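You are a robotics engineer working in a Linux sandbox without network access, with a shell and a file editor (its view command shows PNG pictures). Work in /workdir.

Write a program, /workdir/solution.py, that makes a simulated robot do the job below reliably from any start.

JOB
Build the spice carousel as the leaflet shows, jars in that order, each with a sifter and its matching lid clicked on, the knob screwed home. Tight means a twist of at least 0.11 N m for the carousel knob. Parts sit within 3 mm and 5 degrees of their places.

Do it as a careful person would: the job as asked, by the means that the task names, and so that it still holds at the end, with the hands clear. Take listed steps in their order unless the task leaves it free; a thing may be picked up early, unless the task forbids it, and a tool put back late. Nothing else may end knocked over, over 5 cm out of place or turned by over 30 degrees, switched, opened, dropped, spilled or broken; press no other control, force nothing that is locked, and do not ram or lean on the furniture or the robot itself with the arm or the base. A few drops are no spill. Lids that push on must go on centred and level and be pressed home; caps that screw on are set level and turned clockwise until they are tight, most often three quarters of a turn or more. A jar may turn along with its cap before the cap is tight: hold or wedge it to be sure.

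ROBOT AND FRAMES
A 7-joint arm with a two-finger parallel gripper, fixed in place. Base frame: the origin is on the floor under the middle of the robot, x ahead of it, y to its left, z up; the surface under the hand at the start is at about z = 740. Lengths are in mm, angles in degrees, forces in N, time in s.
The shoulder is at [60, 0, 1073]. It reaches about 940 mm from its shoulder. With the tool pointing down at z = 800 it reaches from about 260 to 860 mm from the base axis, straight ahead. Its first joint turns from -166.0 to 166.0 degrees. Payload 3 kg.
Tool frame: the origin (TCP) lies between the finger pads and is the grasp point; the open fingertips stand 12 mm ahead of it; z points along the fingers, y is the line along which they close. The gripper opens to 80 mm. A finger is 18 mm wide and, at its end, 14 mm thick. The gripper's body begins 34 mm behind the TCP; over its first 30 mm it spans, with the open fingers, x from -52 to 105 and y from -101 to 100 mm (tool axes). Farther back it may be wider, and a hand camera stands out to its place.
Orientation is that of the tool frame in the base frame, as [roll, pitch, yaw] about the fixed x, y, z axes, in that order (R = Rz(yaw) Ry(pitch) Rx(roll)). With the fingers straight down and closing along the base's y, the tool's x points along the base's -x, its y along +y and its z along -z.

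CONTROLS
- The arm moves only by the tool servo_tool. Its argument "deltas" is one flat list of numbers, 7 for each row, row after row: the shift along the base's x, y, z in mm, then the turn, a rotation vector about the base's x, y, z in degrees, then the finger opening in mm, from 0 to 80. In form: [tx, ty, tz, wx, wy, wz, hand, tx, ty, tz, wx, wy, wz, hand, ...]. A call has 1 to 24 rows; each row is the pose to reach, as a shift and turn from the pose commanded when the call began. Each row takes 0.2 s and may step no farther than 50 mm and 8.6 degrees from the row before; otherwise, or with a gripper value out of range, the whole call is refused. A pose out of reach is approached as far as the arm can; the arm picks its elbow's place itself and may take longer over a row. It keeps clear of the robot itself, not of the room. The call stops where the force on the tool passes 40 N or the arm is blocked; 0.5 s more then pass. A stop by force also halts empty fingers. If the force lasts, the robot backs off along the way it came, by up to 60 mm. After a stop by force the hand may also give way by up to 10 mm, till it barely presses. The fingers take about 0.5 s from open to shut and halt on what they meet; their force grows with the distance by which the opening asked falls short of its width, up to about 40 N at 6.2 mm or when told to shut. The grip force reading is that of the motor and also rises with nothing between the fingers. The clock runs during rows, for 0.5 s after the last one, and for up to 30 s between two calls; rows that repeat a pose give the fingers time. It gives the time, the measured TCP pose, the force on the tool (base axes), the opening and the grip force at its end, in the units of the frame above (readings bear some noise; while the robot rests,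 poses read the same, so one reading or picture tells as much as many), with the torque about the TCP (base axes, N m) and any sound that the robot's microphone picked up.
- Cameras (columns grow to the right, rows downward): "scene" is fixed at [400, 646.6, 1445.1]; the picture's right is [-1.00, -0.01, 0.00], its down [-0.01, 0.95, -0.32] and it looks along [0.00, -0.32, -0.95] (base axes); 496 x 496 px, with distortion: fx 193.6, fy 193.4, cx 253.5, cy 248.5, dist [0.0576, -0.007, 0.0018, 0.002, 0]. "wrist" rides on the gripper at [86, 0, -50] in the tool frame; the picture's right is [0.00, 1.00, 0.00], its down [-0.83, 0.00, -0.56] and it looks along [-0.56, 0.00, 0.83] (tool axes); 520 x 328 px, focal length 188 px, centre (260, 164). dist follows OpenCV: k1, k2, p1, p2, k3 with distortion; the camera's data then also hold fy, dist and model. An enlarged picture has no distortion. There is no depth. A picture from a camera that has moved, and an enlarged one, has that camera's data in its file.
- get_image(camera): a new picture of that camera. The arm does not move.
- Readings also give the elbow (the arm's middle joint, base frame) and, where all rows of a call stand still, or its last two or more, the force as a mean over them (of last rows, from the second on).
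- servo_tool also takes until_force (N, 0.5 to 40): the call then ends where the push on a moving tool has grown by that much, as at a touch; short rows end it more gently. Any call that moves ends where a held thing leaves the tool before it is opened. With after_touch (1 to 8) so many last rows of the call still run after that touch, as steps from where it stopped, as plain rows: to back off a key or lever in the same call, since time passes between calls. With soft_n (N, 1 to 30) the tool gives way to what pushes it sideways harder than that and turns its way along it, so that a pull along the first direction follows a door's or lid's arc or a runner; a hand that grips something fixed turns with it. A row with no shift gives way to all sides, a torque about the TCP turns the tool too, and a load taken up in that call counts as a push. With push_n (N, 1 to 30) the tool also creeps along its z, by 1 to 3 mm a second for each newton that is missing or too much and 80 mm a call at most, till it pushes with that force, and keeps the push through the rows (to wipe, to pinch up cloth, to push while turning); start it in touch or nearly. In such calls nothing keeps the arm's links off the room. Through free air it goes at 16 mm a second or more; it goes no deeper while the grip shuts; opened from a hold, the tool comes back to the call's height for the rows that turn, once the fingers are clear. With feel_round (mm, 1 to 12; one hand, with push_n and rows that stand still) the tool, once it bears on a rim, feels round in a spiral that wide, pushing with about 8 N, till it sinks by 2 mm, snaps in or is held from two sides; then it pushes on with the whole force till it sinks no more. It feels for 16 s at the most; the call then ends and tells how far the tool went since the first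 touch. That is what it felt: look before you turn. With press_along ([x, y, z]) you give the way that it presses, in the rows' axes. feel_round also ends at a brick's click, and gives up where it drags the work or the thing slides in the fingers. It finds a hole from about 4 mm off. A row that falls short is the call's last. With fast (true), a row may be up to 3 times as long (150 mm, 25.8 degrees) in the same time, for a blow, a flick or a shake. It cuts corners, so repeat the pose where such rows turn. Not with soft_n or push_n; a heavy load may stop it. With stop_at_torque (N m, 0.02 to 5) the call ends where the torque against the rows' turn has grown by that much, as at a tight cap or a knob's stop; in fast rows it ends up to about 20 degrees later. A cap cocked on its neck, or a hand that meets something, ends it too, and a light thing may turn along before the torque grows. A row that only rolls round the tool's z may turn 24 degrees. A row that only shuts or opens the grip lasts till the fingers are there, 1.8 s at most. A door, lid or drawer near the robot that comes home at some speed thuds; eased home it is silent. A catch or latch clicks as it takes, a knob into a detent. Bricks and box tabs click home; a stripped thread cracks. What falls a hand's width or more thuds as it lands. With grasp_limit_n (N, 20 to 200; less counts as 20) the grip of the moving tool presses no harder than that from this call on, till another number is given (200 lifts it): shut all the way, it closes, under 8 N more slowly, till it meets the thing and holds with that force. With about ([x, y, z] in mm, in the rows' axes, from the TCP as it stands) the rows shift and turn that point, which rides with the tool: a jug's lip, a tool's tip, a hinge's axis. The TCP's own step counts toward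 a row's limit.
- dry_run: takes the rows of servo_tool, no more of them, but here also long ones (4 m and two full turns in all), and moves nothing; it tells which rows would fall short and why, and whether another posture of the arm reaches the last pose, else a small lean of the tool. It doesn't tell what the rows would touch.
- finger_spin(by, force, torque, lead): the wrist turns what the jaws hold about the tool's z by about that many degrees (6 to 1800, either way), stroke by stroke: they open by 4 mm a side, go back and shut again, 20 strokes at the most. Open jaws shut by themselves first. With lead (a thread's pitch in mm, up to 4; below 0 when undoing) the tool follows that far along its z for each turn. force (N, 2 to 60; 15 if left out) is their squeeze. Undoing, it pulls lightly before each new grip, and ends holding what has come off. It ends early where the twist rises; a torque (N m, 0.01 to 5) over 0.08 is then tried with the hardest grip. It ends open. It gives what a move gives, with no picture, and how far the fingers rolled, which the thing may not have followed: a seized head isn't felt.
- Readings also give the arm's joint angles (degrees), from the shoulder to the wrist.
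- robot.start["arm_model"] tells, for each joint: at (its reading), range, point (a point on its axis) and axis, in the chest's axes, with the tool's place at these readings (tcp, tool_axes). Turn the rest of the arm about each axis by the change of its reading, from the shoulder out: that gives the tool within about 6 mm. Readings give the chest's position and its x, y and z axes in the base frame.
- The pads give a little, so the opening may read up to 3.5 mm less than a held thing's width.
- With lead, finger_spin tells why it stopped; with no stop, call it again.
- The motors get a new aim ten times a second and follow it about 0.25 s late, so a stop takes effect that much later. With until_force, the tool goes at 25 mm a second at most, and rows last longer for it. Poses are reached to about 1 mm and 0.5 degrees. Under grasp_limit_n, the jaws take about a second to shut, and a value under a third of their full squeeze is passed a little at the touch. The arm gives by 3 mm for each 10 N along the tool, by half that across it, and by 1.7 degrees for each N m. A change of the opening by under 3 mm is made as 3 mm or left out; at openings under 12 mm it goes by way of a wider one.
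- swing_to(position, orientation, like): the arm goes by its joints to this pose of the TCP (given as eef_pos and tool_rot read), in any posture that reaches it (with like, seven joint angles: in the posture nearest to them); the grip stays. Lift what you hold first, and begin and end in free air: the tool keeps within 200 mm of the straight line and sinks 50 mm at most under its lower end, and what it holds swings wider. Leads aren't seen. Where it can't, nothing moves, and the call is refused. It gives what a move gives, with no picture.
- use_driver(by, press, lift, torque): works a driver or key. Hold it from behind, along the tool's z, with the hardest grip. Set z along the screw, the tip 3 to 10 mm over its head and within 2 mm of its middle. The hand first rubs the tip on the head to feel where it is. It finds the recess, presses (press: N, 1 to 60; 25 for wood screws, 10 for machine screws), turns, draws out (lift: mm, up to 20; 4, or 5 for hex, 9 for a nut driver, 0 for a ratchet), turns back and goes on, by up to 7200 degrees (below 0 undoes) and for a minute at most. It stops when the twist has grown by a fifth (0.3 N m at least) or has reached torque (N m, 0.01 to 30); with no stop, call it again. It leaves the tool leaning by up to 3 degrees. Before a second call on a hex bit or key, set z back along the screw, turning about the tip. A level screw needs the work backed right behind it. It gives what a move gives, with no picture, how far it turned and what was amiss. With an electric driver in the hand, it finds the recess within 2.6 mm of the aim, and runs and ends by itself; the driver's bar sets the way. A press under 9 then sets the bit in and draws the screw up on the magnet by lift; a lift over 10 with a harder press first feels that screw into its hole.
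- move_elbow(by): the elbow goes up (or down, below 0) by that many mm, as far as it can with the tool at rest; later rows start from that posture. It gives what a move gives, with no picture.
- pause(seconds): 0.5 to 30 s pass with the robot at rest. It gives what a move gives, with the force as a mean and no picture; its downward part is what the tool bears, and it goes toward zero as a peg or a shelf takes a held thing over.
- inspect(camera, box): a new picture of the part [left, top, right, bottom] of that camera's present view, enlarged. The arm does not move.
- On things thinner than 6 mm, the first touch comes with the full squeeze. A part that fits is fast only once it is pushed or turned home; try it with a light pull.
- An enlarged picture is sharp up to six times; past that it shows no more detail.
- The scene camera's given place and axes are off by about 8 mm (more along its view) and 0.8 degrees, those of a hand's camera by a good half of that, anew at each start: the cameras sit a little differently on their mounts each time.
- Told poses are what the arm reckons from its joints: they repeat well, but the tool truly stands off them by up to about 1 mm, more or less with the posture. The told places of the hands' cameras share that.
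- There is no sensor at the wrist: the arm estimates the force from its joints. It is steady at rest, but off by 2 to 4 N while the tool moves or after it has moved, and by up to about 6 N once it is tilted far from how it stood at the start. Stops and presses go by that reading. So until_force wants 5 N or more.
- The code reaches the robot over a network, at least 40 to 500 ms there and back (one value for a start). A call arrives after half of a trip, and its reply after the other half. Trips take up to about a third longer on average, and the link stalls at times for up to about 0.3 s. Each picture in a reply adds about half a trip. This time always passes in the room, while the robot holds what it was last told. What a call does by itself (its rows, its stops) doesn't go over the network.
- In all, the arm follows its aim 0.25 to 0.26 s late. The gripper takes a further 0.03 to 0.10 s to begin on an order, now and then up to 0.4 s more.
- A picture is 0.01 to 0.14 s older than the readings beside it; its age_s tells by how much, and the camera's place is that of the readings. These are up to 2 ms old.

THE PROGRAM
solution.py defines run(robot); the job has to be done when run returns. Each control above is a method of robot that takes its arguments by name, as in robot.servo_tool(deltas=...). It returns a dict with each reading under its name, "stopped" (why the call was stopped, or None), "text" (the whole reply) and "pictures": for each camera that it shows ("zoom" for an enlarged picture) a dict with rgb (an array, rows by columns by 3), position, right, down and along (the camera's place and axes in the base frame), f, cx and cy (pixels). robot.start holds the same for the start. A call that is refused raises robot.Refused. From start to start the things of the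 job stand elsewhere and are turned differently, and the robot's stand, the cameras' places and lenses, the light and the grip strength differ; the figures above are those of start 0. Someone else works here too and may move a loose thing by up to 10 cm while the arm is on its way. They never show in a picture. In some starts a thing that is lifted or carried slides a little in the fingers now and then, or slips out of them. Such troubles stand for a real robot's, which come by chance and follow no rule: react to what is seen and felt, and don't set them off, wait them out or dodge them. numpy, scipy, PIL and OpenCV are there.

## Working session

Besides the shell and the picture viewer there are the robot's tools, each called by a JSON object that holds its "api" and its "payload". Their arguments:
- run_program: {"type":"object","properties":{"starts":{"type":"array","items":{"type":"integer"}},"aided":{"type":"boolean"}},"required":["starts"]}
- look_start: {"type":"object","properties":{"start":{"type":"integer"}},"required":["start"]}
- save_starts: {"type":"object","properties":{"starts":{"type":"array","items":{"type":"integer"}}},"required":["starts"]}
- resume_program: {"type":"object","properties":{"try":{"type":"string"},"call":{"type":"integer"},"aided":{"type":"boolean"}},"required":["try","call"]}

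Start 0 reads:
time: 0.0
eef_pos: [405.5, 231.8, 984.9]
tool_rot: [-180.0, 0.0, -180.0]
wrist_force: [0.0, 0.0, 0.0]
wrist_torque: [0.0, 0.0, 0.0]
opening: 80.0
finger_force: 0.0
joint angles: [33.7, -15.6, 0.1, 149.6, 0.1, 46.0, 33.8]
elbow: [55.0, -2.9, 1400.0]
chest position: [0.0, -0.1, 1073.2]
chest axes: [[1.0, 0.0, 0.0], [0.0, 1.0, 0.0], [0.0, 0.0, 1.0]]
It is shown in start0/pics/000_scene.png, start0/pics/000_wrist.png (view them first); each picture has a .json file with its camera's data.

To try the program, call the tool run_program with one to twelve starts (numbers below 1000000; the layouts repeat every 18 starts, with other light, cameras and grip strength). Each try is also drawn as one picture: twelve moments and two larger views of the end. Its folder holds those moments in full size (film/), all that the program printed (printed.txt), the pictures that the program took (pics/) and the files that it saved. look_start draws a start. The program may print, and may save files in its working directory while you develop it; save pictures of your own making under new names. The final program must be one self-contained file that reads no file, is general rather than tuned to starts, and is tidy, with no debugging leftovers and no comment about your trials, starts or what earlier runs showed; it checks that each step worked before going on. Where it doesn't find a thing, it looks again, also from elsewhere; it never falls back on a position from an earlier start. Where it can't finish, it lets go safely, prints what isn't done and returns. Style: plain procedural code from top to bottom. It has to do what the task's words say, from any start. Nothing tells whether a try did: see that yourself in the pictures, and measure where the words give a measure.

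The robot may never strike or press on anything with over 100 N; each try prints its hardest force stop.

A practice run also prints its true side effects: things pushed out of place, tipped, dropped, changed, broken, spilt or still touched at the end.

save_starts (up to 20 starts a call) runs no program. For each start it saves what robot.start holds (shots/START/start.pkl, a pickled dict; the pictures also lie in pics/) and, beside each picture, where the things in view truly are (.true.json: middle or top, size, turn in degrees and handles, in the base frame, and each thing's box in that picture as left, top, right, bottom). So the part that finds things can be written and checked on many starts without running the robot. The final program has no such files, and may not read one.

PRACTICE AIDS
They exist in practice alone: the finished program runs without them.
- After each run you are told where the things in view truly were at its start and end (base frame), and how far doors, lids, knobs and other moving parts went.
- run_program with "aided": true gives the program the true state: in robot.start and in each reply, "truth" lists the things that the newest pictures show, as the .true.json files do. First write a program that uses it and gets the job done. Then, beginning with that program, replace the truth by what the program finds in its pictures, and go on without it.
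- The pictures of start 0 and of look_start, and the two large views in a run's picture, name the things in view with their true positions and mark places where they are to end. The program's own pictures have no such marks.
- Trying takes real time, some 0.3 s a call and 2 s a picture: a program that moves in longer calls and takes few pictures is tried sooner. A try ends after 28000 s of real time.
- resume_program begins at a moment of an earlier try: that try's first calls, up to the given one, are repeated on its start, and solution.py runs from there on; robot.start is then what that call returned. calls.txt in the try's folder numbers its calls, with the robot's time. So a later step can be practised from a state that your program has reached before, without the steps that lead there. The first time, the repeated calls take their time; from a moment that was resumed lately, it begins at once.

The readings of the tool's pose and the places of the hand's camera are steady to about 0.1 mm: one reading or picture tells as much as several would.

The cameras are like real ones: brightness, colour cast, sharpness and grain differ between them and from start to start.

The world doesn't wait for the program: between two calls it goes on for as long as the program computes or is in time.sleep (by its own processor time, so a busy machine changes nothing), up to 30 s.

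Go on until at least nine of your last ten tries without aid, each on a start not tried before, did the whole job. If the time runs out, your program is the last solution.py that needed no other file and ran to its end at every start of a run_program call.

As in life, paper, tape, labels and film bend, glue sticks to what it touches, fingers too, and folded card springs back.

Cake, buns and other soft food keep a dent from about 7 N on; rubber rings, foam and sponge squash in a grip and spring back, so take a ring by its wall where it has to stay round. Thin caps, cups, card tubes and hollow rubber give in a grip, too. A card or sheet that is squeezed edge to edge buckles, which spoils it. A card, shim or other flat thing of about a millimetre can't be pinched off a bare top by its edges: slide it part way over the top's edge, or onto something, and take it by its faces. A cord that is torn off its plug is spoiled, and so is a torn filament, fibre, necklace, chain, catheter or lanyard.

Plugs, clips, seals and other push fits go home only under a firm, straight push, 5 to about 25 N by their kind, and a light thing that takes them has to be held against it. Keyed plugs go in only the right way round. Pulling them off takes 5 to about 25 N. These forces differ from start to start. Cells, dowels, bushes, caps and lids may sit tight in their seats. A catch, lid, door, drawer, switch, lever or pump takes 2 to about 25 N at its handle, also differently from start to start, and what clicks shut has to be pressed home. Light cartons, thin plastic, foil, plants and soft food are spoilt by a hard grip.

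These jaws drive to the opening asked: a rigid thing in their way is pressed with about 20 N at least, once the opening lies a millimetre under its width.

```bash
cd /workdir; ls -laR . | head -50; cat start0/pics/*.json
```

```text
.:
total 16
drwxr-xr-x  4 agent agent 4096 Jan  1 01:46 .
drwxr-xr-x 22 root  root  4096 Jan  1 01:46 ..
drwxr-xr-x  2 agent agent 4096 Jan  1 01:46 pics
drwxr-xr-x  3 agent agent 4096 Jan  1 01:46 start0

./pics:
total 8
drwxr-xr-x 2 agent agent 4096 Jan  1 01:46 .
drwxr-xr-x 4 agent agent 4096 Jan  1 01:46 ..

./start0:
total 12
drwxr-xr-x 3 agent agent 4096 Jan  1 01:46 .
drwxr-xr-x 4 agent agent 4096 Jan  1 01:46 ..
drwxr-xr-x 2 agent agent 4096 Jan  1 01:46 pics

./start0/pics:
total 644
drwxr-xr-x 2 agent agent   4096 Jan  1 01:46 .
drwxr-xr-x 3 agent agent   4096 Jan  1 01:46 ..
-rw-r--r-- 1 agent agent    272 Jan  1  1970 000_scene.json
-rw-r--r-- 1 agent agent 366328 Jan  1  1970 000_scene.png
-rw-r--r-- 1 agent agent    195 Jan  1  1970 000_wrist.json
-rw-r--r-- 1 agent agent 270464 Jan  1  1970 000_wrist.png
{"position": [400.0, 646.6, 1445.1], "right": [-0.9999, -0.013, 0.0], "down": [-0.0124, 0.9473, -0.3202], "along": [0.0042, -0.3201, -0.9474], "f": 193.6, "cx": 253.5, "cy": 248.5, "fy": 193.4, "dist": [0.0576, -0.007, 0.0018, 0.002, 0], "model": "radial", "age_s": 0.062}{"position": [319.0, 231.8, 1036.2], "right": [0.0019, 1.0, -0.0013], "down": [0.8274, -0.0009, 0.5617], "along": [0.5617, -0.0022, -0.8274], "f": 188.4, "cx": 260.0, "cy": 164.0, "age_s": 0.041}
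```

View /workdir/start0/pics/000_scene.png

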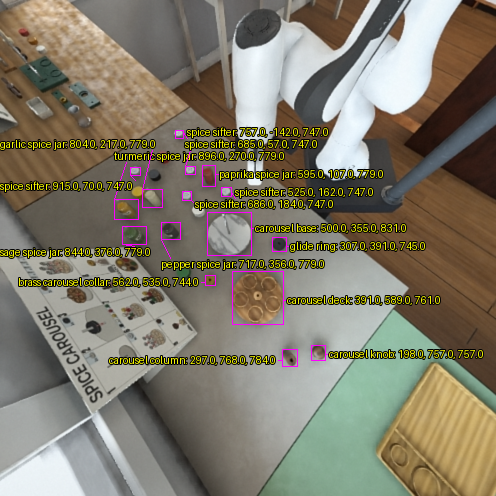

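View /workdir/start0/pics/000_wrist.png

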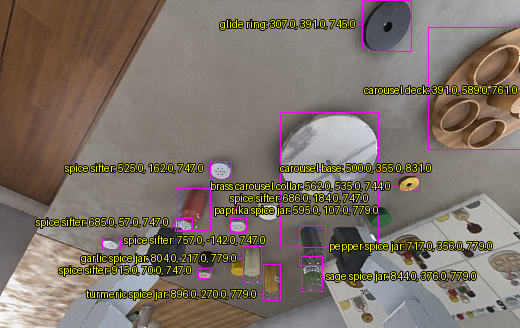

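{"api": "save_starts", "payload": {"starts": [0,1,2,3,4,5,6,7,8,9,10,11,12,13,14,15,16,17]}}

```text
shots/0: start.pkl, pics/000_scene.true.json, pics/000_wrist.true.json
shots/1: start.pkl, pics/000_scene.true.json, pics/000_wrist.true.json
shots/2: start.pkl, pics/000_scene.true.json, pics/000_wrist.true.json
shots/3: start.pkl, pics/000_scene.true.json, pics/000_wrist.true.json
shots/4: start.pkl, pics/000_scene.true.json, pics/000_wrist.true.json
shots/5: start.pkl, pics/000_scene.true.json, pics/000_wrist.true.json
shots/6: start.pkl, pics/000_scene.true.json, pics/000_wrist.true.json
shots/7: start.pkl, pics/000_scene.true.json, pics/000_wrist.true.json
shots/8: start.pkl, pics/000_scene.true.json, pics/000_wrist.true.json
shots/9: start.pkl, pics/000_scene.true.json, pics/000_wrist.true.json
shots/10: start.pkl, pics/000_scene.true.json, pics/000_wrist.true.json
shots/11: start.pkl, pics/000_scene.true.json, pics/000_wrist.true.json
shots/12: start.pkl, pics/000_scene.true.json, pics/000_wrist.true.json
shots/13: start.pkl, pics/000_scene.true.json, pics/000_wrist.true.json
shots/14: start.pkl, pics/000_scene.true.json, pics/000_wrist.true.json
shots/15: start.pkl, pics/000_scene.true.json, pics/000_wrist.true.json
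shots/16: start.pkl, pics/000_scene.true.json, pics/000_wrist.true.json
shots/17: start.pkl, pics/000_scene.true.json, pics/000_wrist.true.json
```

{"api": "look_start", "payload": {"start": 1}}

```text
time: 0.0
eef_pos: [356.0, -289.1, 1088.6]
tool_rot: [179.9, 0.0, -179.9]
wrist_force: [0.0, 0.0, 0.0]
wrist_torque: [0.0, 0.0, 0.0]
opening: 80.0
finger_force: 0.0
joint angles: [6.8, -35.2, -45.2, 139.7, -25.9, 68.9, -22.7]
elbow: [-66.9, -73.8, 1365.1]
chest position: [0.0, -0.1, 1072.8]
chest axes: [[1.0, 0.0004, 0.0], [-0.0004, 1.0, 0.0], [0.0, 0.0, 1.0]]
pictures: runs/002_start1/pics/000_scene.png, runs/002_start1/pics/000_wrist.png
```

```bash
cd /workdir; ls -R shots/0 runs; cat shots/0/pics/000_scene.true.json; echo; python3 -c "
import pickle
s=pickle.load(open('shots/0/start.pkl','rb'))
for k,v in s.items():
    if k!='pictures': print(k,v)
for k,v in s['pictures'].items():
    print(k,{a:(b if a!='rgb' else b.shape) for a,b in v.items()})
"; nproc; free -g; python3 -c "import cv2,scipy,numpy;print(cv2.__version__,scipy.__version__,numpy.__version__)"; pip list 2>/dev/null
```

```text
runs:
002_start1

runs/002_start1:
pics

runs/002_start1/pics:
000_scene.json
000_scene.png
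000_wrist.json
000_wrist.png

shots/0:
pics
start.pkl

shots/0/pics:
000_scene.json
000_scene.png
000_scene.true.json
000_wrist.json
000_wrist.png
000_wrist.true.json
{"time_s": 0.0, "things": [{"name": "carousel base", "centre": [500.0, 355.0, 831.0], "size": [168.0, 168.0, 181.0], "yaw": 36.0, "tilt": 0, "foot_top_z": [740.0, 921.0], "box": [207, 212, 251, 255]}, {"name": "glide ring", "centre": [307.0, 391.0, 745.0], "size": [52.0, 49.0, 10.0], "yaw": -50.0, "tilt": 0, "foot_top_z": [740.0, 750.0], "box": [272, 237, 286, 251]}, {"name": "carousel deck", "centre": [391.0, 589.0, 761.0], "size": [176.0, 177.0, 42.0], "yaw": -43.0, "tilt": 0, "foot_top_z": [740.0, 782.0], "box": [232, 271, 283, 324]}, {"name": "carousel column", "centre": [297.0, 768.0, 784.0], "size": [28.0, 27.0, 88.0], "yaw": -13.0, "tilt": 0, "foot_top_z": [740.0, 828.0], "box": [282, 349, 297, 366]}, {"name": "brass carousel collar", "centre": [562.0, 535.0, 744.0], "size": [36.0, 34.0, 9.0], "yaw": -89.0, "tilt": 0, "foot_top_z": [740.0, 749.0], "box": [205, 275, 215, 285]}, {"name": "sage spice jar", "centre": [844.0, 376.0, 779.0], "size": [44.0, 44.0, 78.0], "yaw": -81.0, "tilt": 0, "foot_top_z": [740.0, 818.0], "box": [122, 226, 146, 244]}, {"name": "spice sifter", "centre": [525.0, 162.0, 747.0], "size": [37.0, 37.0, 15.0], "yaw": -35.0, "tilt": 0, "foot_top_z": [740.0, 755.0], "box": [221, 187, 231, 196]}, {"name": "paprika spice jar", "centre": [595.0, 107.0, 779.0], "size": [44.0, 44.0, 78.0], "yaw": 67.0, "tilt": 0, "foot_top_z": [740.0, 818.0], "box": [202, 165, 215, 186]}, {"name": "spice sifter", "centre": [686.0, 184.0, 747.0], "size": [37.0, 37.0, 15.0], "yaw": -45.0, "tilt": 0, "foot_top_z": [740.0, 755.0], "box": [182, 191, 191, 200]}, {"name": "turmeric spice jar", "centre": [896.0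, 270.0, 779.0], "size": [44.0, 44.0, 78.0], "yaw": -179.0, "tilt": 0, "foot_top_z": [740.0, 818.0], "box": [114, 199, 138, 219]}, {"name": "spice sifter", "centre": [685.0, 57.0, 747.0], "size": [37.0, 37.0, 15.0], "yaw": 150.0, "tilt": 0, "foot_top_z": [740.0, 755.0], "box": [185, 166, 195, 174]}, {"name": "garlic spice jar", "centre": [804.0, 217.0, 779.0], "size": [44.0, 44.0, 78.0], "yaw": 73.0, "tilt": 0, "foot_top_z": [740.0, 818.0], "box": [142, 189, 162, 207]}, {"name": "spice sifter", "centre": [757.0, -142.0, 747.0], "size": [37.0, 37.0, 15.0], "yaw": -86.0, "tilt": 0, "foot_top_z": [740.0, 755.0], "box": [175, 130, 183, 138]}, {"name": "pepper spice jar", "centre": [717.0, 356.0, 779.0], "size": [44.0, 44.0, 78.0], "yaw": 141.0, "tilt": 0, "foot_top_z": [740.0, 818.0], "box": [161, 222, 180, 239]}, {"name": "spice sifter", "centre": [915.0, 70.0, 747.0], "size": [37.0, 37.0, 15.0], "yaw": -150.0, "tilt": 0, "foot_top_z": [740.0, 755.0], "box": [130, 167, 140, 175]}, {"name": "carousel knob", "centre": [198.0, 757.0, 757.0], "size": [38.0, 38.0, 34.0], "yaw": 74.0, "tilt": 0, "foot_top_z": [740.0, 774.0], "box": [311, 345, 325, 360]}]}
stopped None
text time: 0.0
eef_pos: [405.5, 231.8, 984.9]
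tool_rot: [-180.0, 0.0, -180.0]
wrist_force: [0.0, 0.0, 0.0]
wrist_torque: [0.0, 0.0, 0.0]
opening: 80.0
finger_force: 0.0
joint angles: [33.7, -15.6, 0.1, 149.6, 0.1, 46.0, 33.8]
elbow: [55.0, -2.9, 1400.0]
chest position: [0.0, -0.1, 1073.2]
chest axes: [[1.0, 0.0, 0.0], [0.0, 1.0, 0.0], [0.0, 0.0, 1.0]]
time 0.0
eef_pos [405.5, 231.8, 984.9]
tool_rot [-180.0, 0.0, -180.0]
wrist_force [0.0, 0.0, 0.0]
wrist_torque [0.0, 0.0, 0.0]
opening 80.0
finger_force 0.0
joint angles [33.7, -15.6, 0.1, 149.6, 0.1, 46.0, 33.8]
elbow [55.0, -2.9, 1400.0]
chest position [0.0, -0.1, 1073.2]
chest axes [[1.0, 0.0, 0.0], [0.0, 1.0, 0.0], [0.0, 0.0, 1.0]]
arm_model {'at': [33.72, -15.58, 0.12, 149.59, 0.08, 46.01, 33.83], 'range': [[-164.0, 164.0], [-99.0, 99.0], [-164.0, 164.0], [6.0, 174.0], [-164.0, 164.0], [-33.0, 179.0], [-209.0, 119.0]], 'point': [[60.0, 0.0, 0.0], [60.0, 0.0, 0.0], [-10.6, -47.1, 304.4], [55.4, -2.9, 326.5], [332.5, 182.7, 119.1], [332.5, 182.7, 119.1], [405.5, 231.7, 12.0]], 'axis': [[0.0, 0.0, 1.0], [-0.5551, 0.8318, 0.0], [-0.2234, -0.1491, 0.9633], [-0.5568, 0.8306, -0.0006], [0.5976, 0.4001, -0.6948], [-0.556, 0.8312, 0.0004], [-0.0006, 0.0001, -1.0]], 'slides': [False, False, False, False, False, False, False], 'tcp': [405.5, 231.7, -88.0], 'tool_axes': [[-1.0, 0.0007, 0.0006], [0.0007, 1.0, 0.0001], [-0.0006, 0.0001, -1.0]]}
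scene {'position': array([ 400. ,  646.6, 1445.1]), 'right': array([-0.9999, -0.013 ,  0.    ]), 'down': array([-0.0124,  0.9473, -0.3202]), 'along': array([ 0.0042, -0.3201, -0.9474]), 'f': 193.6, 'cx': 253.5, 'cy': 248.5, 'fy': 193.4, 'dist': array([ 0.0576, -0.007 ,  0.0018,  0.002 ,  0.    ]), 'model': 'radial', 'age_s': 0.062, 'rgb': (496, 496, 3)}
wrist {'position': array([ 319. ,  231.8, 1036.2]), 'right': array([ 0.0019,  1.    , -0.0013]), 'down': array([ 0.8274, -0.0009,  0.5617]), 'along': array([ 0.5617, -0.0022, -0.8274]), 'f': 188.4, 'cx': 260.0, 'cy': 164.0, 'age_s': 0.041, 'rgb': (328, 520, 3)}
2
               total        used        free      shared  buff/cache   available
Mem:               3           0           3           0           0           3
Swap:              0           0           0
4.12.0 1.16.1 2.3.5
```

View /workdir/runs/002_start1/pics/000_scene.png

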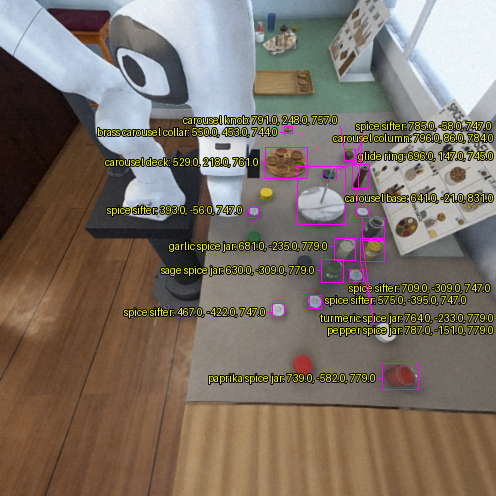

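View /workdir/runs/002_start1/pics/000_wrist.png

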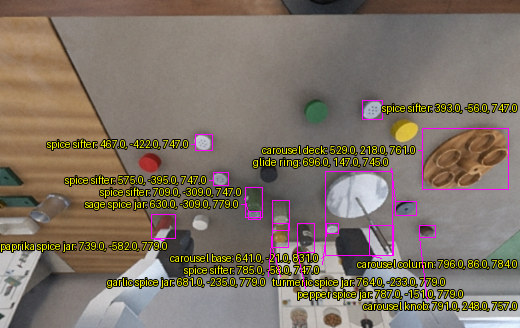

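```bash
cd /workdir; mkdir -p v; cat > mont.py <<'E'
import sys,cv2,numpy as np
def mont(ims,cols,scale=1.0):
    ims=[cv2.resize(i,None,fx=scale,fy=scale,interpolation=cv2.INTER_CUBIC if scale>1 else cv2.INTER_AREA) for i in ims]
    h=max(i.shape[0] for i in ims);w=max(i.shape[1] for i in ims)
    rows=(len(ims)+cols-1)//cols
    M=np.zeros((rows*h,cols*w,3),np.uint8)
    for k,i in enumerate(ims):
        M[k//cols*h:k//cols*h+i.shape[0],k%cols*w:k%cols*w+i.shape[1]]=i
    return M
if __name__=='__main__':
    out,cols,scale=sys.argv[1],int(sys.argv[2]),float(sys.argv[3])
    cv2.imwrite(out,mont([cv2.imread(f) for f in sys.argv[4:]],cols,scale))
E
python3 mont.py v/a.png 3 1 shots/{0,1,2,3,4,5,6,7,8}/pics/000_scene.png
python3 mont.py v/b.png 3 1 shots/{9,10,11,12,13,14,15,16,17}/pics/000_scene.png
python3 - <<'E'
import pickle,json,numpy as np
for i in range(18):
    s=pickle.load(open(f'shots/{i}/start.pkl','rb'))
    p=s['pictures']['scene'];w=s['pictures']['wrist']
    print(i,s['eef_pos'],s['tool_rot'],s['chest position'],'cam',p['position'],p['along'],p['f'],p['rgb'].shape,p.get('model'),p.get('dist'),'wr',w['f'],w['rgb'].shape,w.get('dist'))
    th={}
    for c in('scene','wrist'):
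        for t in json.load(open(f'shots/{i}/pics/000_{c}.true.json'))['things']:
            th[(t['name'],tuple(t['centre']))]=t
    print('   ',[(k[0].replace('carousel ','').replace('spice ',''),[int(x) for x in k[1]],int(np.hypot(k[1][0]-60,k[1][1]))) for k in th])
E
```

```text
0 [405.5, 231.8, 984.9] [-180.0, 0.0, -180.0] [0.0, -0.1, 1073.2] cam [ 400.   646.6 1445.1] [ 0.0042 -0.3201 -0.9474] 193.6 (496, 496, 3) radial [ 0.0576 -0.007   0.0018  0.002   0.    ] wr 188.4 (328, 520, 3) None
    [('base', [500, 355, 831], 565), ('glide ring', [307, 391, 745], 462), ('deck', [391, 589, 761], 675), ('column', [297, 768, 784], 803), ('brass collar', [562, 535, 744], 733), ('sage jar', [844, 376, 779], 869), ('sifter', [525, 162, 747], 492), ('paprika jar', [595, 107, 779], 545), ('sifter', [686, 184, 747], 652), ('turmeric jar', [896, 270, 779], 878), ('sifter', [685, 57, 747], 627), ('garlic jar', [804, 217, 779], 775), ('sifter', [757, -142, 747], 711), ('pepper jar', [717, 356, 779], 747), ('sifter', [915, 70, 747], 857), ('knob', [198, 757, 757], 769)]
1 [356.0, -289.1, 1088.6] [179.9, 0.0, -179.9] [0.0, -0.1, 1072.8] cam [ 400.  -644.5 1446.1] [-0.0061  0.5276 -0.8495] 244.0 (496, 496, 3) radial [ 0.0576 -0.007   0.0018  0.002   0.    ] wr 188.4 (328, 520, 3) None
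    [('base', [641, -21, 831], 581), ('glide ring', [696, 147, 745], 652), ('deck', [529, 218, 761], 517), ('column', [796, 86, 784], 741), ('brass collar', [550, 453, 744], 667), ('sage jar', [630, -309, 779], 648), ('sifter', [709, -309, 747], 718), ('paprika jar', [739, -582, 779], 894), ('sifter', [785, -58, 747], 727), ('turmeric jar', [764, -233, 779], 741), ('sifter', [575, -395, 747], 649), ('garlic jar', [681, -235, 779], 663), ('sifter', [393, -56, 747], 337), ('pepper jar', [787, -151, 779], 742), ('sifter', [467, -422, 747], 586), ('knob', [791, 248, 757], 771)]
2 [502.2, 204.6, 1040.4] [180.0, 0.1, -179.9] [0.0, -0.1, 1073.0] cam [ 403.7 -495.4 1446.3] [ 0.3525  0.4376 -0.8272] 186.8 (496, 496, 3) radial [ 0.0576 -0.007   0.0018  0.002   0.    ] wr 188.4 (328, 520, 3) None
    [('base', [624, -22, 831], 564), ('glide ring', [805, 245, 745], 784), ('deck', [529, 187, 761], 504), ('column', [700, 123, 784], 651), ('brass collar', [687, 437, 744], 764), ('sage jar', [527, -511, 779], 692), ('sifter', [452, -374, 747], 541), ('paprika jar', [687, -420, 779], 754), ('sifter', [763, -63, 747], 705), ('turmeric jar', [728, -270, 779], 720), ('sifter', [783, -172, 747], 743), ('garlic jar', [402, -121, 779], 362), ('sifter', [716, -579, 747], 874), ('pepper jar', [705, -182, 779], 670), ('sifter', [762, -403, 747], 809), ('knob', [451, 366, 757], 535)]
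3 [479.9, -206.9, 1049.3] [180.0, 0.1, -180.0] [-0.2, 0.1, 1073.1] cam [ 398.9  644.3 1446.3] [-0.1052 -0.5408 -0.8345] 177.8 (496, 496, 3) radial [ 0.0576 -0.007   0.0018  0.002   0.    ] wr 188.4 (328, 520, 3) None
    [('base', [570, 139, 831], 528), ('glide ring', [789, 451, 745], 857), ('deck', [549, 419, 761], 643), ('column', [725, 354, 784], 753), ('brass collar', [517, 651, 744], 795), ('sage jar', [551, -289, 779], 569), ('sifter', [912, -133, 747], 862), ('paprika jar', [707, -113, 779], 656), ('sifter', [773, -31, 747], 713), ('turmeric jar', [756, -297, 779], 756), ('sifter', [743, 154, 747], 700), ('garlic jar', [658, -303, 779], 670), ('sifter', [864, -227, 747], 835), ('pepper jar', [742, 244, 779], 724), ('sifter', [387, -326, 747], 461), ('knob', [441, 572, 757], 687)]
4 [227.8, 421.2, 1051.1] [179.9, 0.1, -179.9] [0.1, -0.1, 1072.8] cam [ 399.5  647.4 1444.8] [-0.0423 -0.2408 -0.9697] 179.4 (496, 496, 3) radial [ 0.0576 -0.007   0.0018  0.002   0.    ] wr 188.4 (328, 520, 3) None
    [('base', [376, 557, 831], 640), ('glide ring', [46, 738, 745], 738), ('deck', [246, 739, 761], 762), ('column', [492, 500, 784], 660), ('brass collar', [80, 554, 744], 554), ('sage jar', [755, 547, 779], 884), ('sifter', [173, 588, 747], 598), ('paprika jar', [585, 257, 779], 584), ('sifter', [569, 398, 747], 646), ('turmeric jar', [492, 648, 779], 778), ('sifter', [759, 379, 747], 795), ('garlic jar', [858, 351, 779], 871), ('sifter', [740, 219, 747], 714), ('pepper jar', [714, 434, 779], 784), ('sifter', [531, 585, 747], 751), ('knob', [419, 722, 757], 806)]
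5 [481.9, -23.8, 1082.1] [-180.0, 0.0, -180.0] [-0.1, 0.1, 1073.0] cam [ 401.3  643.9 1446.6] [ 0.1246 -0.5823 -0.8034] 190.5 (496, 496, 3) radial [ 0.0576 -0.007   0.0018  0.002   0.    ] wr 188.4 (328, 520, 3) None
    [('base', [622, 28, 831], 562), ('glide ring', [506, 367, 745], 577), ('deck', [657, 283, 761], 660), ('column', [477, -11, 784], 417), ('brass collar', [807, 152, 744], 762), ('sage jar', [562, -176, 779], 531), ('sifter', [653, -109, 747], 602), ('paprika jar', [694, -428, 779], 764), ('sifter', [777, 62, 747], 719), ('turmeric jar', [788, -88, 779], 733), ('sifter', [378, -299, 747], 436), ('garlic jar', [492, -484, 779], 648), ('sifter', [490, -121, 747], 446), ('pepper jar', [715, -268, 779], 707), ('sifter', [689, -173, 747], 652), ('knob', [638, 453, 757], 734)]
6 [428.7, 227.6, 988.6] [180.0, 0.0, -180.0] [-0.1, -0.1, 1073.0] cam [  53.8  648.5 1445.3] [ 0.3601 -0.1409 -0.9222] 183.9 (496, 496, 3) radial [ 0.0576 -0.007   0.0018  0.002   0.    ] wr 188.4 (328, 520, 3) None
    [('base', [389, 402, 831], 519), ('glide ring', [250, 515, 745], 548), ('deck', [216, 780, 761], 795), ('column', [585, 607, 784], 802), ('brass collar', [-7, 738, 744], 741), ('sage jar', [819, 267, 779], 804), ('sifter', [329, 246, 747], 364), ('paprika jar', [765, 199, 779], 732), ('sifter', [798, 449, 747], 863), ('turmeric jar', [621, 383, 779], 679), ('sifter', [660, 522, 747], 795), ('garlic jar', [916, 167, 779], 872), ('sifter', [579, 325, 747], 612), ('pepper jar', [724, 409, 779], 779), ('sifter', [533, 510, 747], 695), ('knob', [384, 639, 757], 716)]
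7 [526.1, 44.3, 1030.6] [-180.0, 0.0, -180.0] [0.0, 0.0, 1073.0] cam [ 404.4 -644.2 1287.4] [ 0.4174  0.5529 -0.7212] 194.9 (496, 496, 3) radial [ 0.0576 -0.007   0.0018  0.002   0.    ] wr 188.4 (328, 520, 3) None
    [('base', [737, -142, 831], 691), ('glide ring', [530, 170, 745], 499), ('deck', [516, 8, 761], 456), ('column', [692, 42, 784], 633), ('brass collar', [810, 268, 744], 796), ('sage jar', [653, -473, 779], 758), ('sifter', [459, -269, 747], 481), ('paprika jar', [788, -462, 779], 862), ('sifter', [775, -371, 747], 805), ('turmeric jar', [370, -176, 779], 356), ('sifter', [554, -179, 747], 525), ('garlic jar', [646, -687, 779], 902), ('sifter', [672, -375, 747], 717), ('pepper jar', [536, -511, 779], 698), ('sifter', [579, -315, 747], 607), ('knob', [768, 14, 757], 708)]
8 [515.3, -29.3, 998.2] [180.0, 0.0, -180.0] [0.1, -0.0, 1072.9] cam [  56.8 -495.3 1288.7] [ 0.653   0.4572 -0.6038] 213.0 (496, 496, 3) radial [ 0.0576 -0.007   0.0018  0.002   0.    ] wr 188.4 (328, 520, 3) None
    [('base', [625, -72, 831], 569), ('glide ring', [748, 216, 745], 721), ('deck', [482, 162, 761], 452), ('column', [774, -54, 784], 716), ('brass collar', [662, 209, 744], 637), ('sage jar', [380, -496, 779], 590), ('sifter', [743, -511, 747], 853), ('paprika jar', [808, -375, 779], 836), ('sifter', [807, -202, 747], 773), ('turmeric jar', [702, -375, 779], 743), ('sifter', [811, -267, 747], 797), ('garlic jar', [492, -168, 779], 463), ('sifter', [611, -234, 747], 598), ('pepper jar', [817, -131, 779], 768), ('sifter', [574, -485, 747], 706), ('knob', [413, 367, 757], 509)]
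9 [348.4, -156.0, 1032.3] [-179.9, 0.1, -179.9] [0.0, -0.0, 1072.9] cam [ 401.   643.  1447.2] [ 0.1009 -0.6629 -0.7419] 238.3 (496, 496, 3) radial [ 0.0576 -0.007   0.0018  0.002   0.    ] wr 188.4 (328, 520, 3) None
    [('base', [622, 23, 831], 562), ('glide ring', [413, 191, 745], 401), ('deck', [678, 313, 761], 692), ('column', [527, 219, 784], 515), ('brass collar', [504, 409, 744], 603), ('sage jar', [903, -319, 779], 901), ('sifter', [743, -221, 747], 717), ('paprika jar', [740, -455, 779], 818), ('sifter', [765, -32, 747], 705), ('turmeric jar', [824, -287, 779], 816), ('sifter', [450, -247, 747], 461), ('garlic jar', [770, -101, 779], 717), ('sifter', [591, -450, 747], 696), ('pepper jar', [650, -122, 779], 602), ('sifter', [406, -379, 747], 513), ('knob', [762, 61, 757], 704)]
10 [469.3, 9.9, 994.3] [-180.0, 0.0, -180.0] [-0.1, 0.1, 1073.1] cam [ 401.8  643.3 1287.1] [ 0.1666 -0.6368 -0.7528] 211.9 (496, 496, 3) radial [ 0.0576 -0.007   0.0018  0.002   0.    ] wr 188.4 (328, 520, 3) None
    [('base', [608, 73, 831], 552), ('glide ring', [421, 520, 745], 633), ('deck', [586, 316, 761], 613), ('column', [824, 356, 784], 842), ('brass collar', [694, 539, 744], 832), ('sage jar', [754, 67, 779], 697), ('sifter', [799, 138, 747], 751), ('paprika jar', [742, -327, 779], 756), ('sifter', [855, -382, 747], 882), ('turmeric jar', [442, 105, 779], 396), ('sifter', [471, -10, 747], 411), ('garlic jar', [677, -248, 779], 664), ('sifter', [602, -69, 747], 546), ('pepper jar', [787, 244, 779], 766), ('sifter', [779, -239, 747], 757), ('knob', [753, 348, 757], 775)]
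11 [463.3, -47.4, 1029.8] [-180.0, 0.0, 180.0] [0.0, -0.1, 1073.0] cam [ 224.3  499.  1285.5] [ 0.4076 -0.0922 -0.9085] 156.8 (496, 496, 3) radial [ 0.0576 -0.007   0.0018  0.002   0.    ] wr 188.4 (328, 520, 3) None
    [('base', [569, 449, 831], 678), ('glide ring', [287, 807, 745], 838), ('deck', [329, 602, 761], 659), ('column', [157, 527, 784], 535), ('brass collar', [395, 467, 744], 574), ('sage jar', [463, 171, 779], 437), ('sifter', [542, 629, 747], 792), ('paprika jar', [580, 26, 779], 520), ('sifter', [908, 122, 747], 856), ('turmeric jar', [715, 409, 779], 772), ('sifter', [450, 365, 747], 534), ('garlic jar', [675, 225, 779], 654), ('sifter', [701, 332, 747], 721), ('pepper jar', [885, 240, 779], 859), ('sifter', [511, 231, 747], 506), ('knob', [480, 659, 757], 781)]
12 [410.9, -344.4, 992.4] [180.0, 0.0, 179.9] [0.2, 0.0, 1072.8] cam [ 403.4  643.6 1287.4] [ 0.3195 -0.6091 -0.7259] 197.1 (496, 496, 3) radial [ 0.0576 -0.007   0.0018  0.002   0.    ] wr 188.4 (328, 520, 3) None
    [('base', [715, 30, 831], 655), ('glide ring', [565, 466, 745], 687), ('deck', [565, 259, 761], 567), ('column', [830, 228, 784], 803), ('brass collar', [470, 521, 744], 662), ('sage jar', [555, -236, 779], 548), ('sifter', [633, -292, 747], 643), ('paprika jar', [428, -472, 779], 598), ('sifter', [722, -141, 747], 676), ('turmeric jar', [714, -215, 779], 688), ('sifter', [860, -353, 747], 874), ('garlic jar', [519, -58, 779], 462), ('sifter', [638, -386, 747], 695), ('pepper jar', [536, -449, 779], 654), ('sifter', [857, -292, 747], 848), ('knob', [713, 455, 757], 795)]
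13 [409.6, 260.0, 1029.6] [-180.0, 0.0, -180.0] [-0.1, -0.1, 1072.9] cam [  56.2 -496.7 1447.2] [ 0.5901  0.3124 -0.7445] 209.0 (496, 496, 3) radial [ 0.0576 -0.007   0.0018  0.002   0.    ] wr 188.4 (328, 520, 3) None
    [('base', [594, 80, 831], 539), ('glide ring', [572, 454, 745], 684), ('deck', [569, 289, 761], 585), ('column', [823, 115, 784], 771), ('brass collar', [690, 489, 744], 797), ('sage jar', [808, -394, 779], 845), ('sifter', [614, -252, 747], 608), ('paprika jar', [694, -427, 779], 764), ('sifter', [904, -215, 747], 870), ('turmeric jar', [840, -220, 779], 810), ('sifter', [674, -48, 747], 615), ('garlic jar', [770, -39, 779], 711), ('sifter', [794, -139, 747], 747), ('pepper jar', [595, -161, 779], 558), ('sifter', [483, -230, 747], 481), ('knob', [751, 268, 757], 741)]
14 [450.1, 25.7, 1024.0] [-180.0, 0.0, 180.0] [0.1, 0.0, 1073.0] cam [ 224.3 -643.6 1287.9] [ 0.4095  0.6088 -0.6795] 236.8 (496, 496, 3) radial [ 0.0576 -0.007   0.0018  0.002   0.    ] wr 188.4 (328, 520, 3) None
    [('base', [661, -22, 831], 601), ('glide ring', [760, 241, 745], 740), ('deck', [502, 245, 761], 505), ('column', [801, -197, 784], 766), ('brass collar', [668, 478, 744], 773), ('sage jar', [530, -235, 779], 525), ('sifter', [505, -60, 747], 449), ('paprika jar', [586, -497, 779], 723), ('sifter', [616, -248, 747], 608), ('turmeric jar', [643, -174, 779], 608), ('sifter', [503, -153, 747], 468), ('garlic jar', [642, -394, 779], 702), ('sifter', [471, -363, 747], 548), ('pepper jar', [689, -559, 779], 841), ('sifter', [732, -215, 747], 705), ('knob', [856, 385, 757], 884)]
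15 [334.4, -351.5, 1054.1] [180.0, 0.0, 180.0] [-0.0, -0.1, 1072.9] cam [ 402.1 -644.6 1446.2] [ 0.2029  0.5079 -0.8372] 248.6 (496, 496, 3) radial [ 0.0576 -0.007   0.0018  0.002   0.    ] wr 188.4 (328, 520, 3) None
    [('base', [641, -55, 831], 583), ('glide ring', [511, 108, 745], 463), ('deck', [475, 333, 761], 532), ('column', [637, 294, 784], 647), ('brass collar', [389, -73, 744], 337), ('sage jar', [707, -493, 779], 813), ('sifter', [514, -343, 747], 569), ('paprika jar', [740, -281, 779], 735), ('sifter', [817, -67, 747], 759), ('turmeric jar', [801, -359, 779], 823), ('sifter', [684, -192, 747], 652), ('garlic jar', [662, -598, 779], 848), ('sifter', [709, -417, 747], 771), ('pepper jar', [790, -149, 779], 745), ('sifter', [599, -306, 747], 619), ('knob', [867, 195, 757], 830)]
16 [385.9, 294.7, 994.7] [179.9, 0.1, -179.9] [-0.1, 0.1, 1073.0] cam [ 223.9 -643.5 1447.8] [ 0.3765  0.6227 -0.6859] 251.0 (496, 496, 3) radial [ 0.0576 -0.007   0.0018  0.002   0.    ] wr 188.4 (328, 520, 3) None
    [('base', [530, 68, 831], 474), ('glide ring', [627, 522, 745], 770), ('deck', [500, 311, 761], 538), ('column', [699, 288, 784], 700), ('brass collar', [817, 384, 744], 848), ('sage jar', [682, 3, 779], 622), ('sifter', [789, 72, 747], 732), ('paprika jar', [672, -166, 779], 634), ('sifter', [710, -418, 747], 772), ('turmeric jar', [777, -152, 779], 732), ('sifter', [357, -361, 747], 467), ('garlic jar', [805, -265, 779], 790), ('sifter', [836, -410, 747], 877), ('pepper jar', [560, -296, 779], 581), ('sifter', [640, -369, 747], 687), ('knob', [755, 251, 757], 738)]
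17 [485.5, 9.9, 997.8] [180.0, 0.1, 179.9] [0.1, -0.1, 1073.3] cam [ 224.4 -644.3 1447.4] [ 0.4207  0.5458 -0.7246] 207.7 (496, 496, 3) radial [ 0.0576 -0.007   0.0018  0.002   0.    ] wr 188.4 (328, 520, 3) None
    [('base', [656, -40, 831], 597), ('glide ring', [400, 457, 745], 569), ('deck', [621, 170, 761], 586), ('column', [724, -220, 784], 699), ('brass collar', [479, 236, 744], 480), ('sage jar', [663, -574, 779], 832), ('sifter', [512, -10, 747], 452), ('paprika jar', [651, -232, 779], 634), ('sifter', [755, -453, 747], 829), ('turmeric jar', [819, 112, 779], 767), ('sifter', [524, -392, 747], 607), ('garlic jar', [815, -311, 779], 816), ('sifter', [568, -223, 747], 554), ('pepper jar', [790, -124, 779], 740), ('sifter', [500, -490, 747], 658), ('knob', [808, 310, 757], 809)]
```

View /workdir/v/a.png

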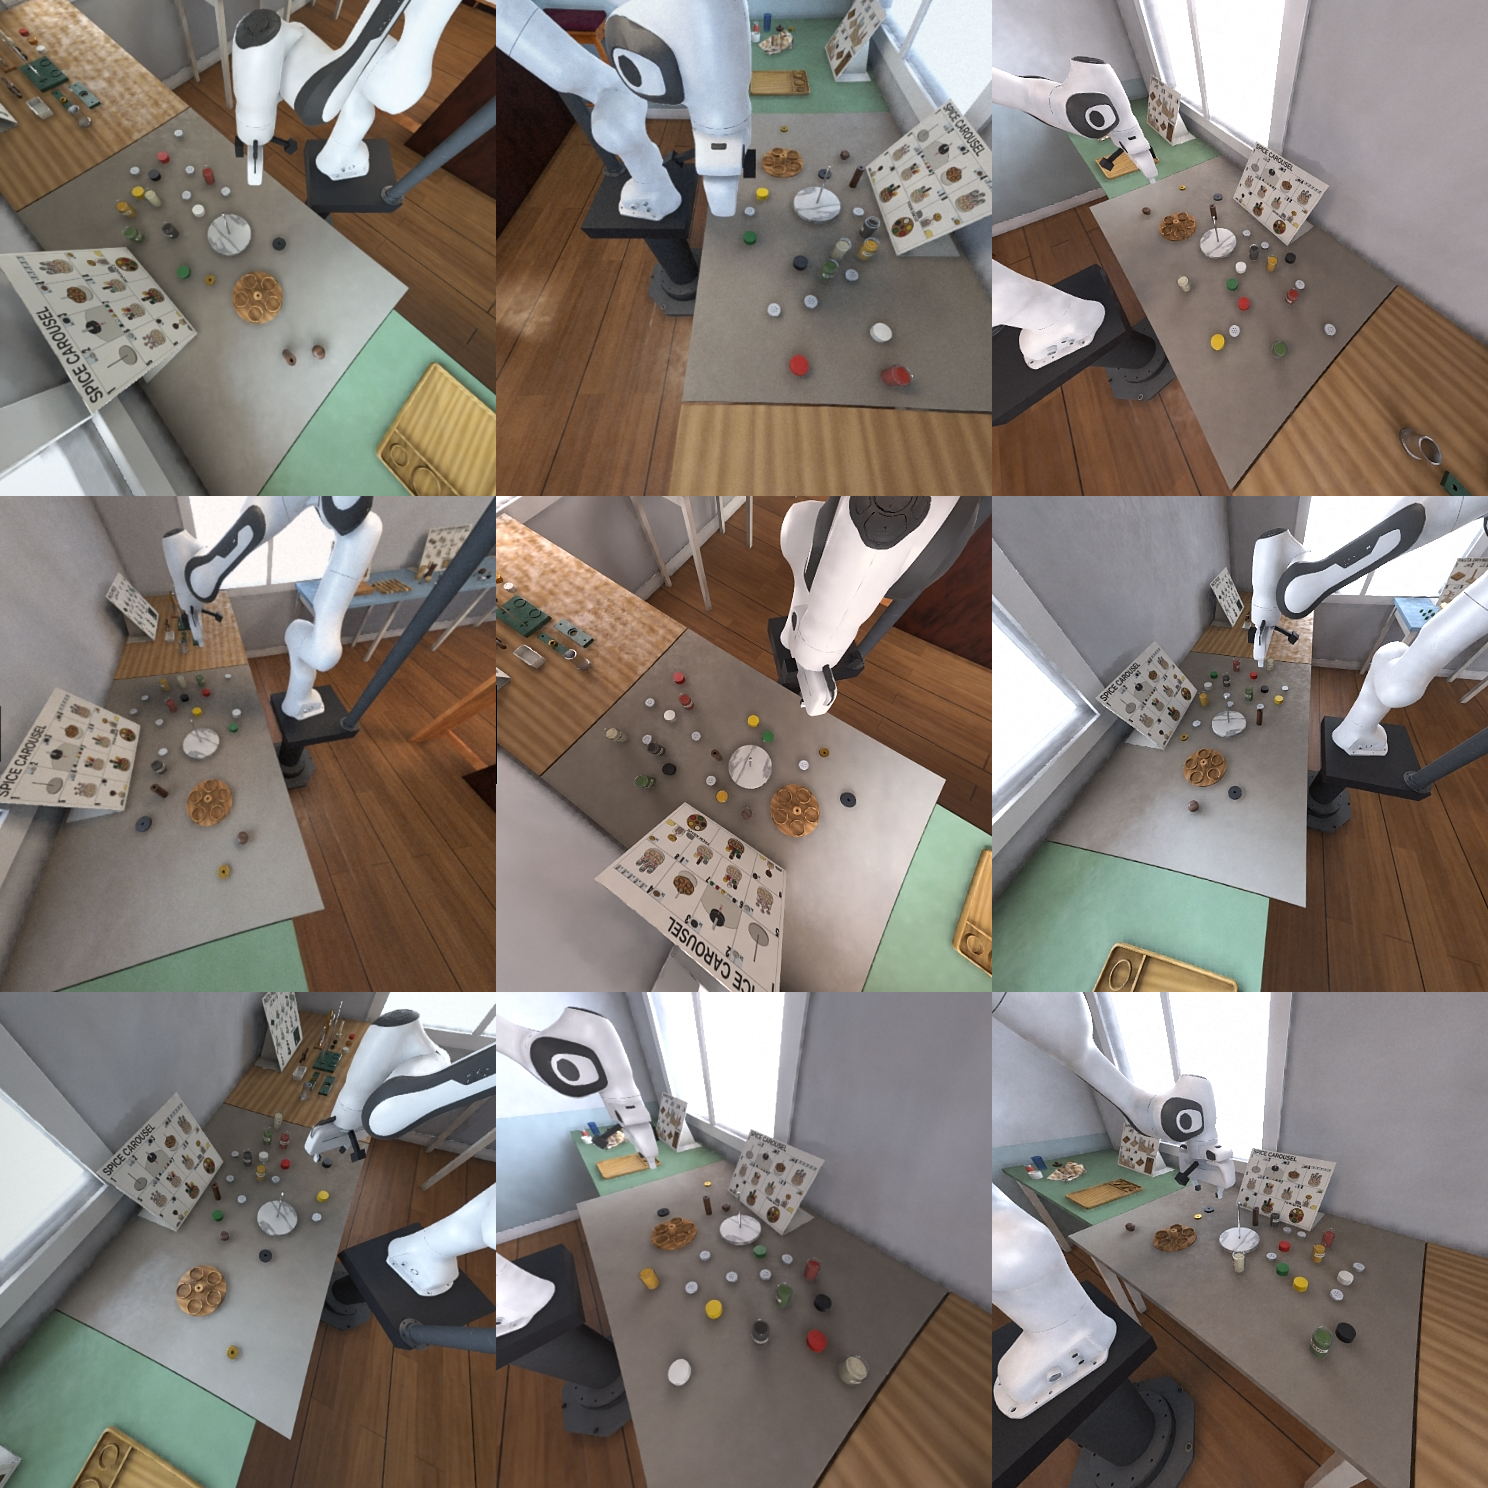

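View /workdir/v/b.png

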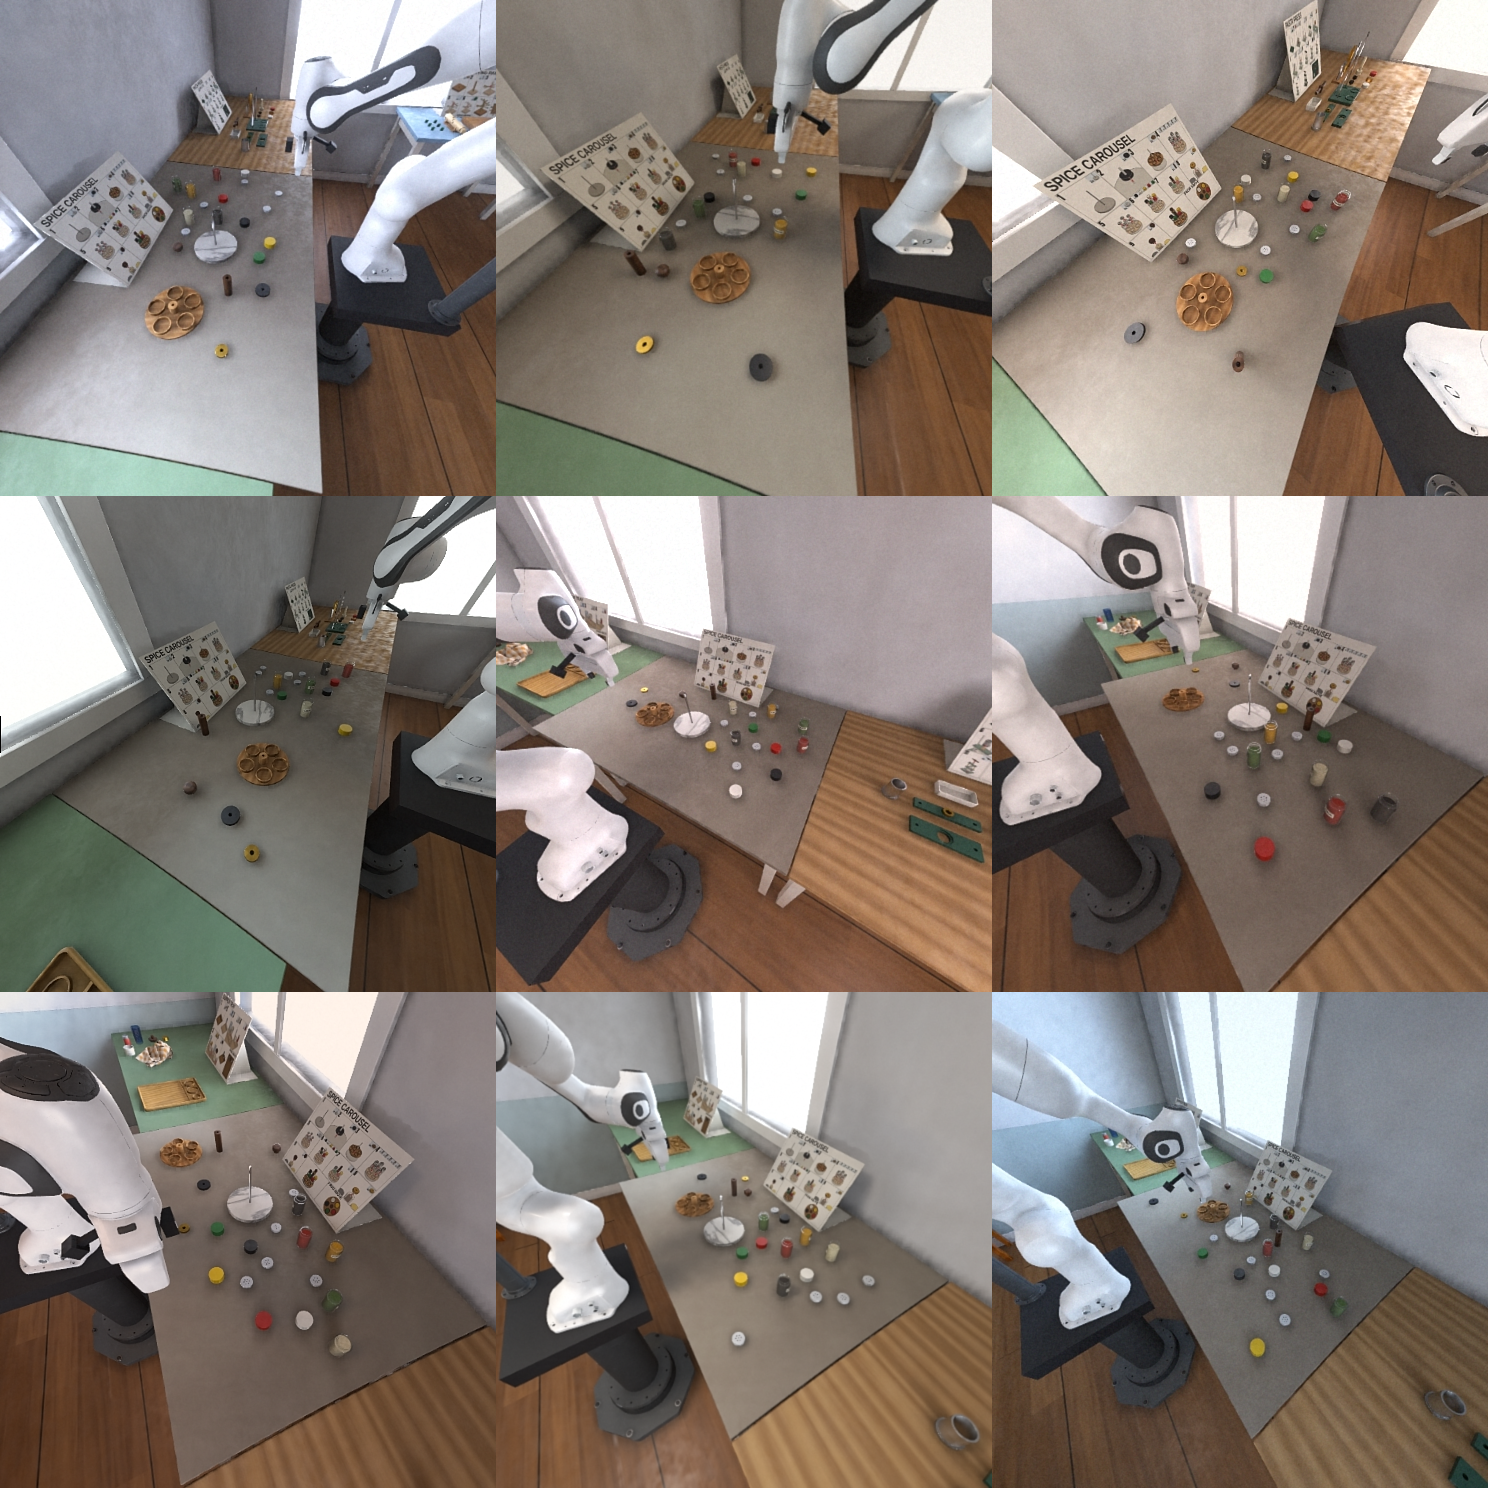

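```bash
cd /workdir; cat > lib.py <<'E'
import numpy as np, cv2
from scipy.spatial.transform import Rotation as Rot
S={}
def setup(robot):
    S['robot']=robot; S['r']=robot.start
    S['p']=np.array(robot.start['eef_pos'],float); S['R']=Rot.from_euler('xyz',robot.start['tool_rot'],degrees=True); S['g']=robot.start['opening']
def down(yaw,lean=0):
    # yaw: heading that the camera looks to; lean>0: fingers lean outward
    return Rot.from_euler('z',yaw,degrees=True)*Rot.from_euler('y',-lean,degrees=True)*Rot.from_matrix(np.diag([-1.,1,-1]))
def go(p=None,R=None,g=None,step=45,hold=0,**kw):
    robot=S['robot']
    p=S['p'] if p is None else np.array(p,float); R=S['R'] if R is None else R; g=S['g'] if g is None else g
    d=p-S['p']; w=(R*S['R'].inv()).as_rotvec(degrees=True)
    n=int(max(1,np.ceil(np.linalg.norm(d)/step),np.ceil(np.linalg.norm(w)/8.4)))
    fr=[(i+1)/n for i in range(n)]+[1]*hold
    f0=0
    while fr:
        c,fr=fr[:24],fr[24:]
        rows=[]
        for f in c: rows+=[*(d*(f-f0)),*(w*(f-f0)),g]
        r=robot.servo_tool(deltas=[float(x) for x in rows],**kw); f0=c[-1]
        if r['stopped']: break
    S['r']=r;S['g']=g
    if r['stopped']:
        S['p']=np.array(r['eef_pos'],float);S['R']=Rot.from_euler('xyz',r['tool_rot'],degrees=True)
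    else: S['p']=p;S['R']=R
    return r
def proj(pic,P):
    P=np.atleast_2d(P)-pic['position']
    x=P@pic['right'];y=P@pic['down'];z=P@pic['along']
    x=x/z;y=y/z
    if pic.get('dist') is not None:
        k1,k2,p1,p2,k3=pic['dist'];r2=x*x+y*y;q=1+k1*r2+k2*r2*r2+k3*r2**3
        x,y=x*q+2*p1*x*y+p2*(r2+2*x*x),y*q+p1*(r2+2*y*y)+2*p2*x*y
    return np.stack([pic['cx']+pic['f']*x,pic['cy']+pic.get('fy',pic['f'])*y],-1)
E
cat > solution.py <<'E'
import sys; sys.path.insert(0,'/workdir')
E
cat lib.py > solution.py; cat >> solution.py <<'E'
def run(robot):
    setup(robot)
    print(robot.start.keys())
    r=go([600,-21,1050],down(0,25))
    print(r['text']); print(r['pictures'].keys())
    r=go([700,-21,1000],down(0,30))
    print(r['text'])
    r=robot.get_image(camera='wrist')
    print(r['text'])
    for b in ([130,40,390,204],[130,140,390,304],[60,40,260,166],[260,40,460,166],[60,140,260,266],[260,140,460,266]):
        r=robot.inspect(camera='wrist',box=b)
        print(r['text'],{k:(v if k!='rgb' else v.shape) for k,v in r['pictures']['zoom'].items()})
    print(r.get('truth'))
E
```

```text
(no output)
```

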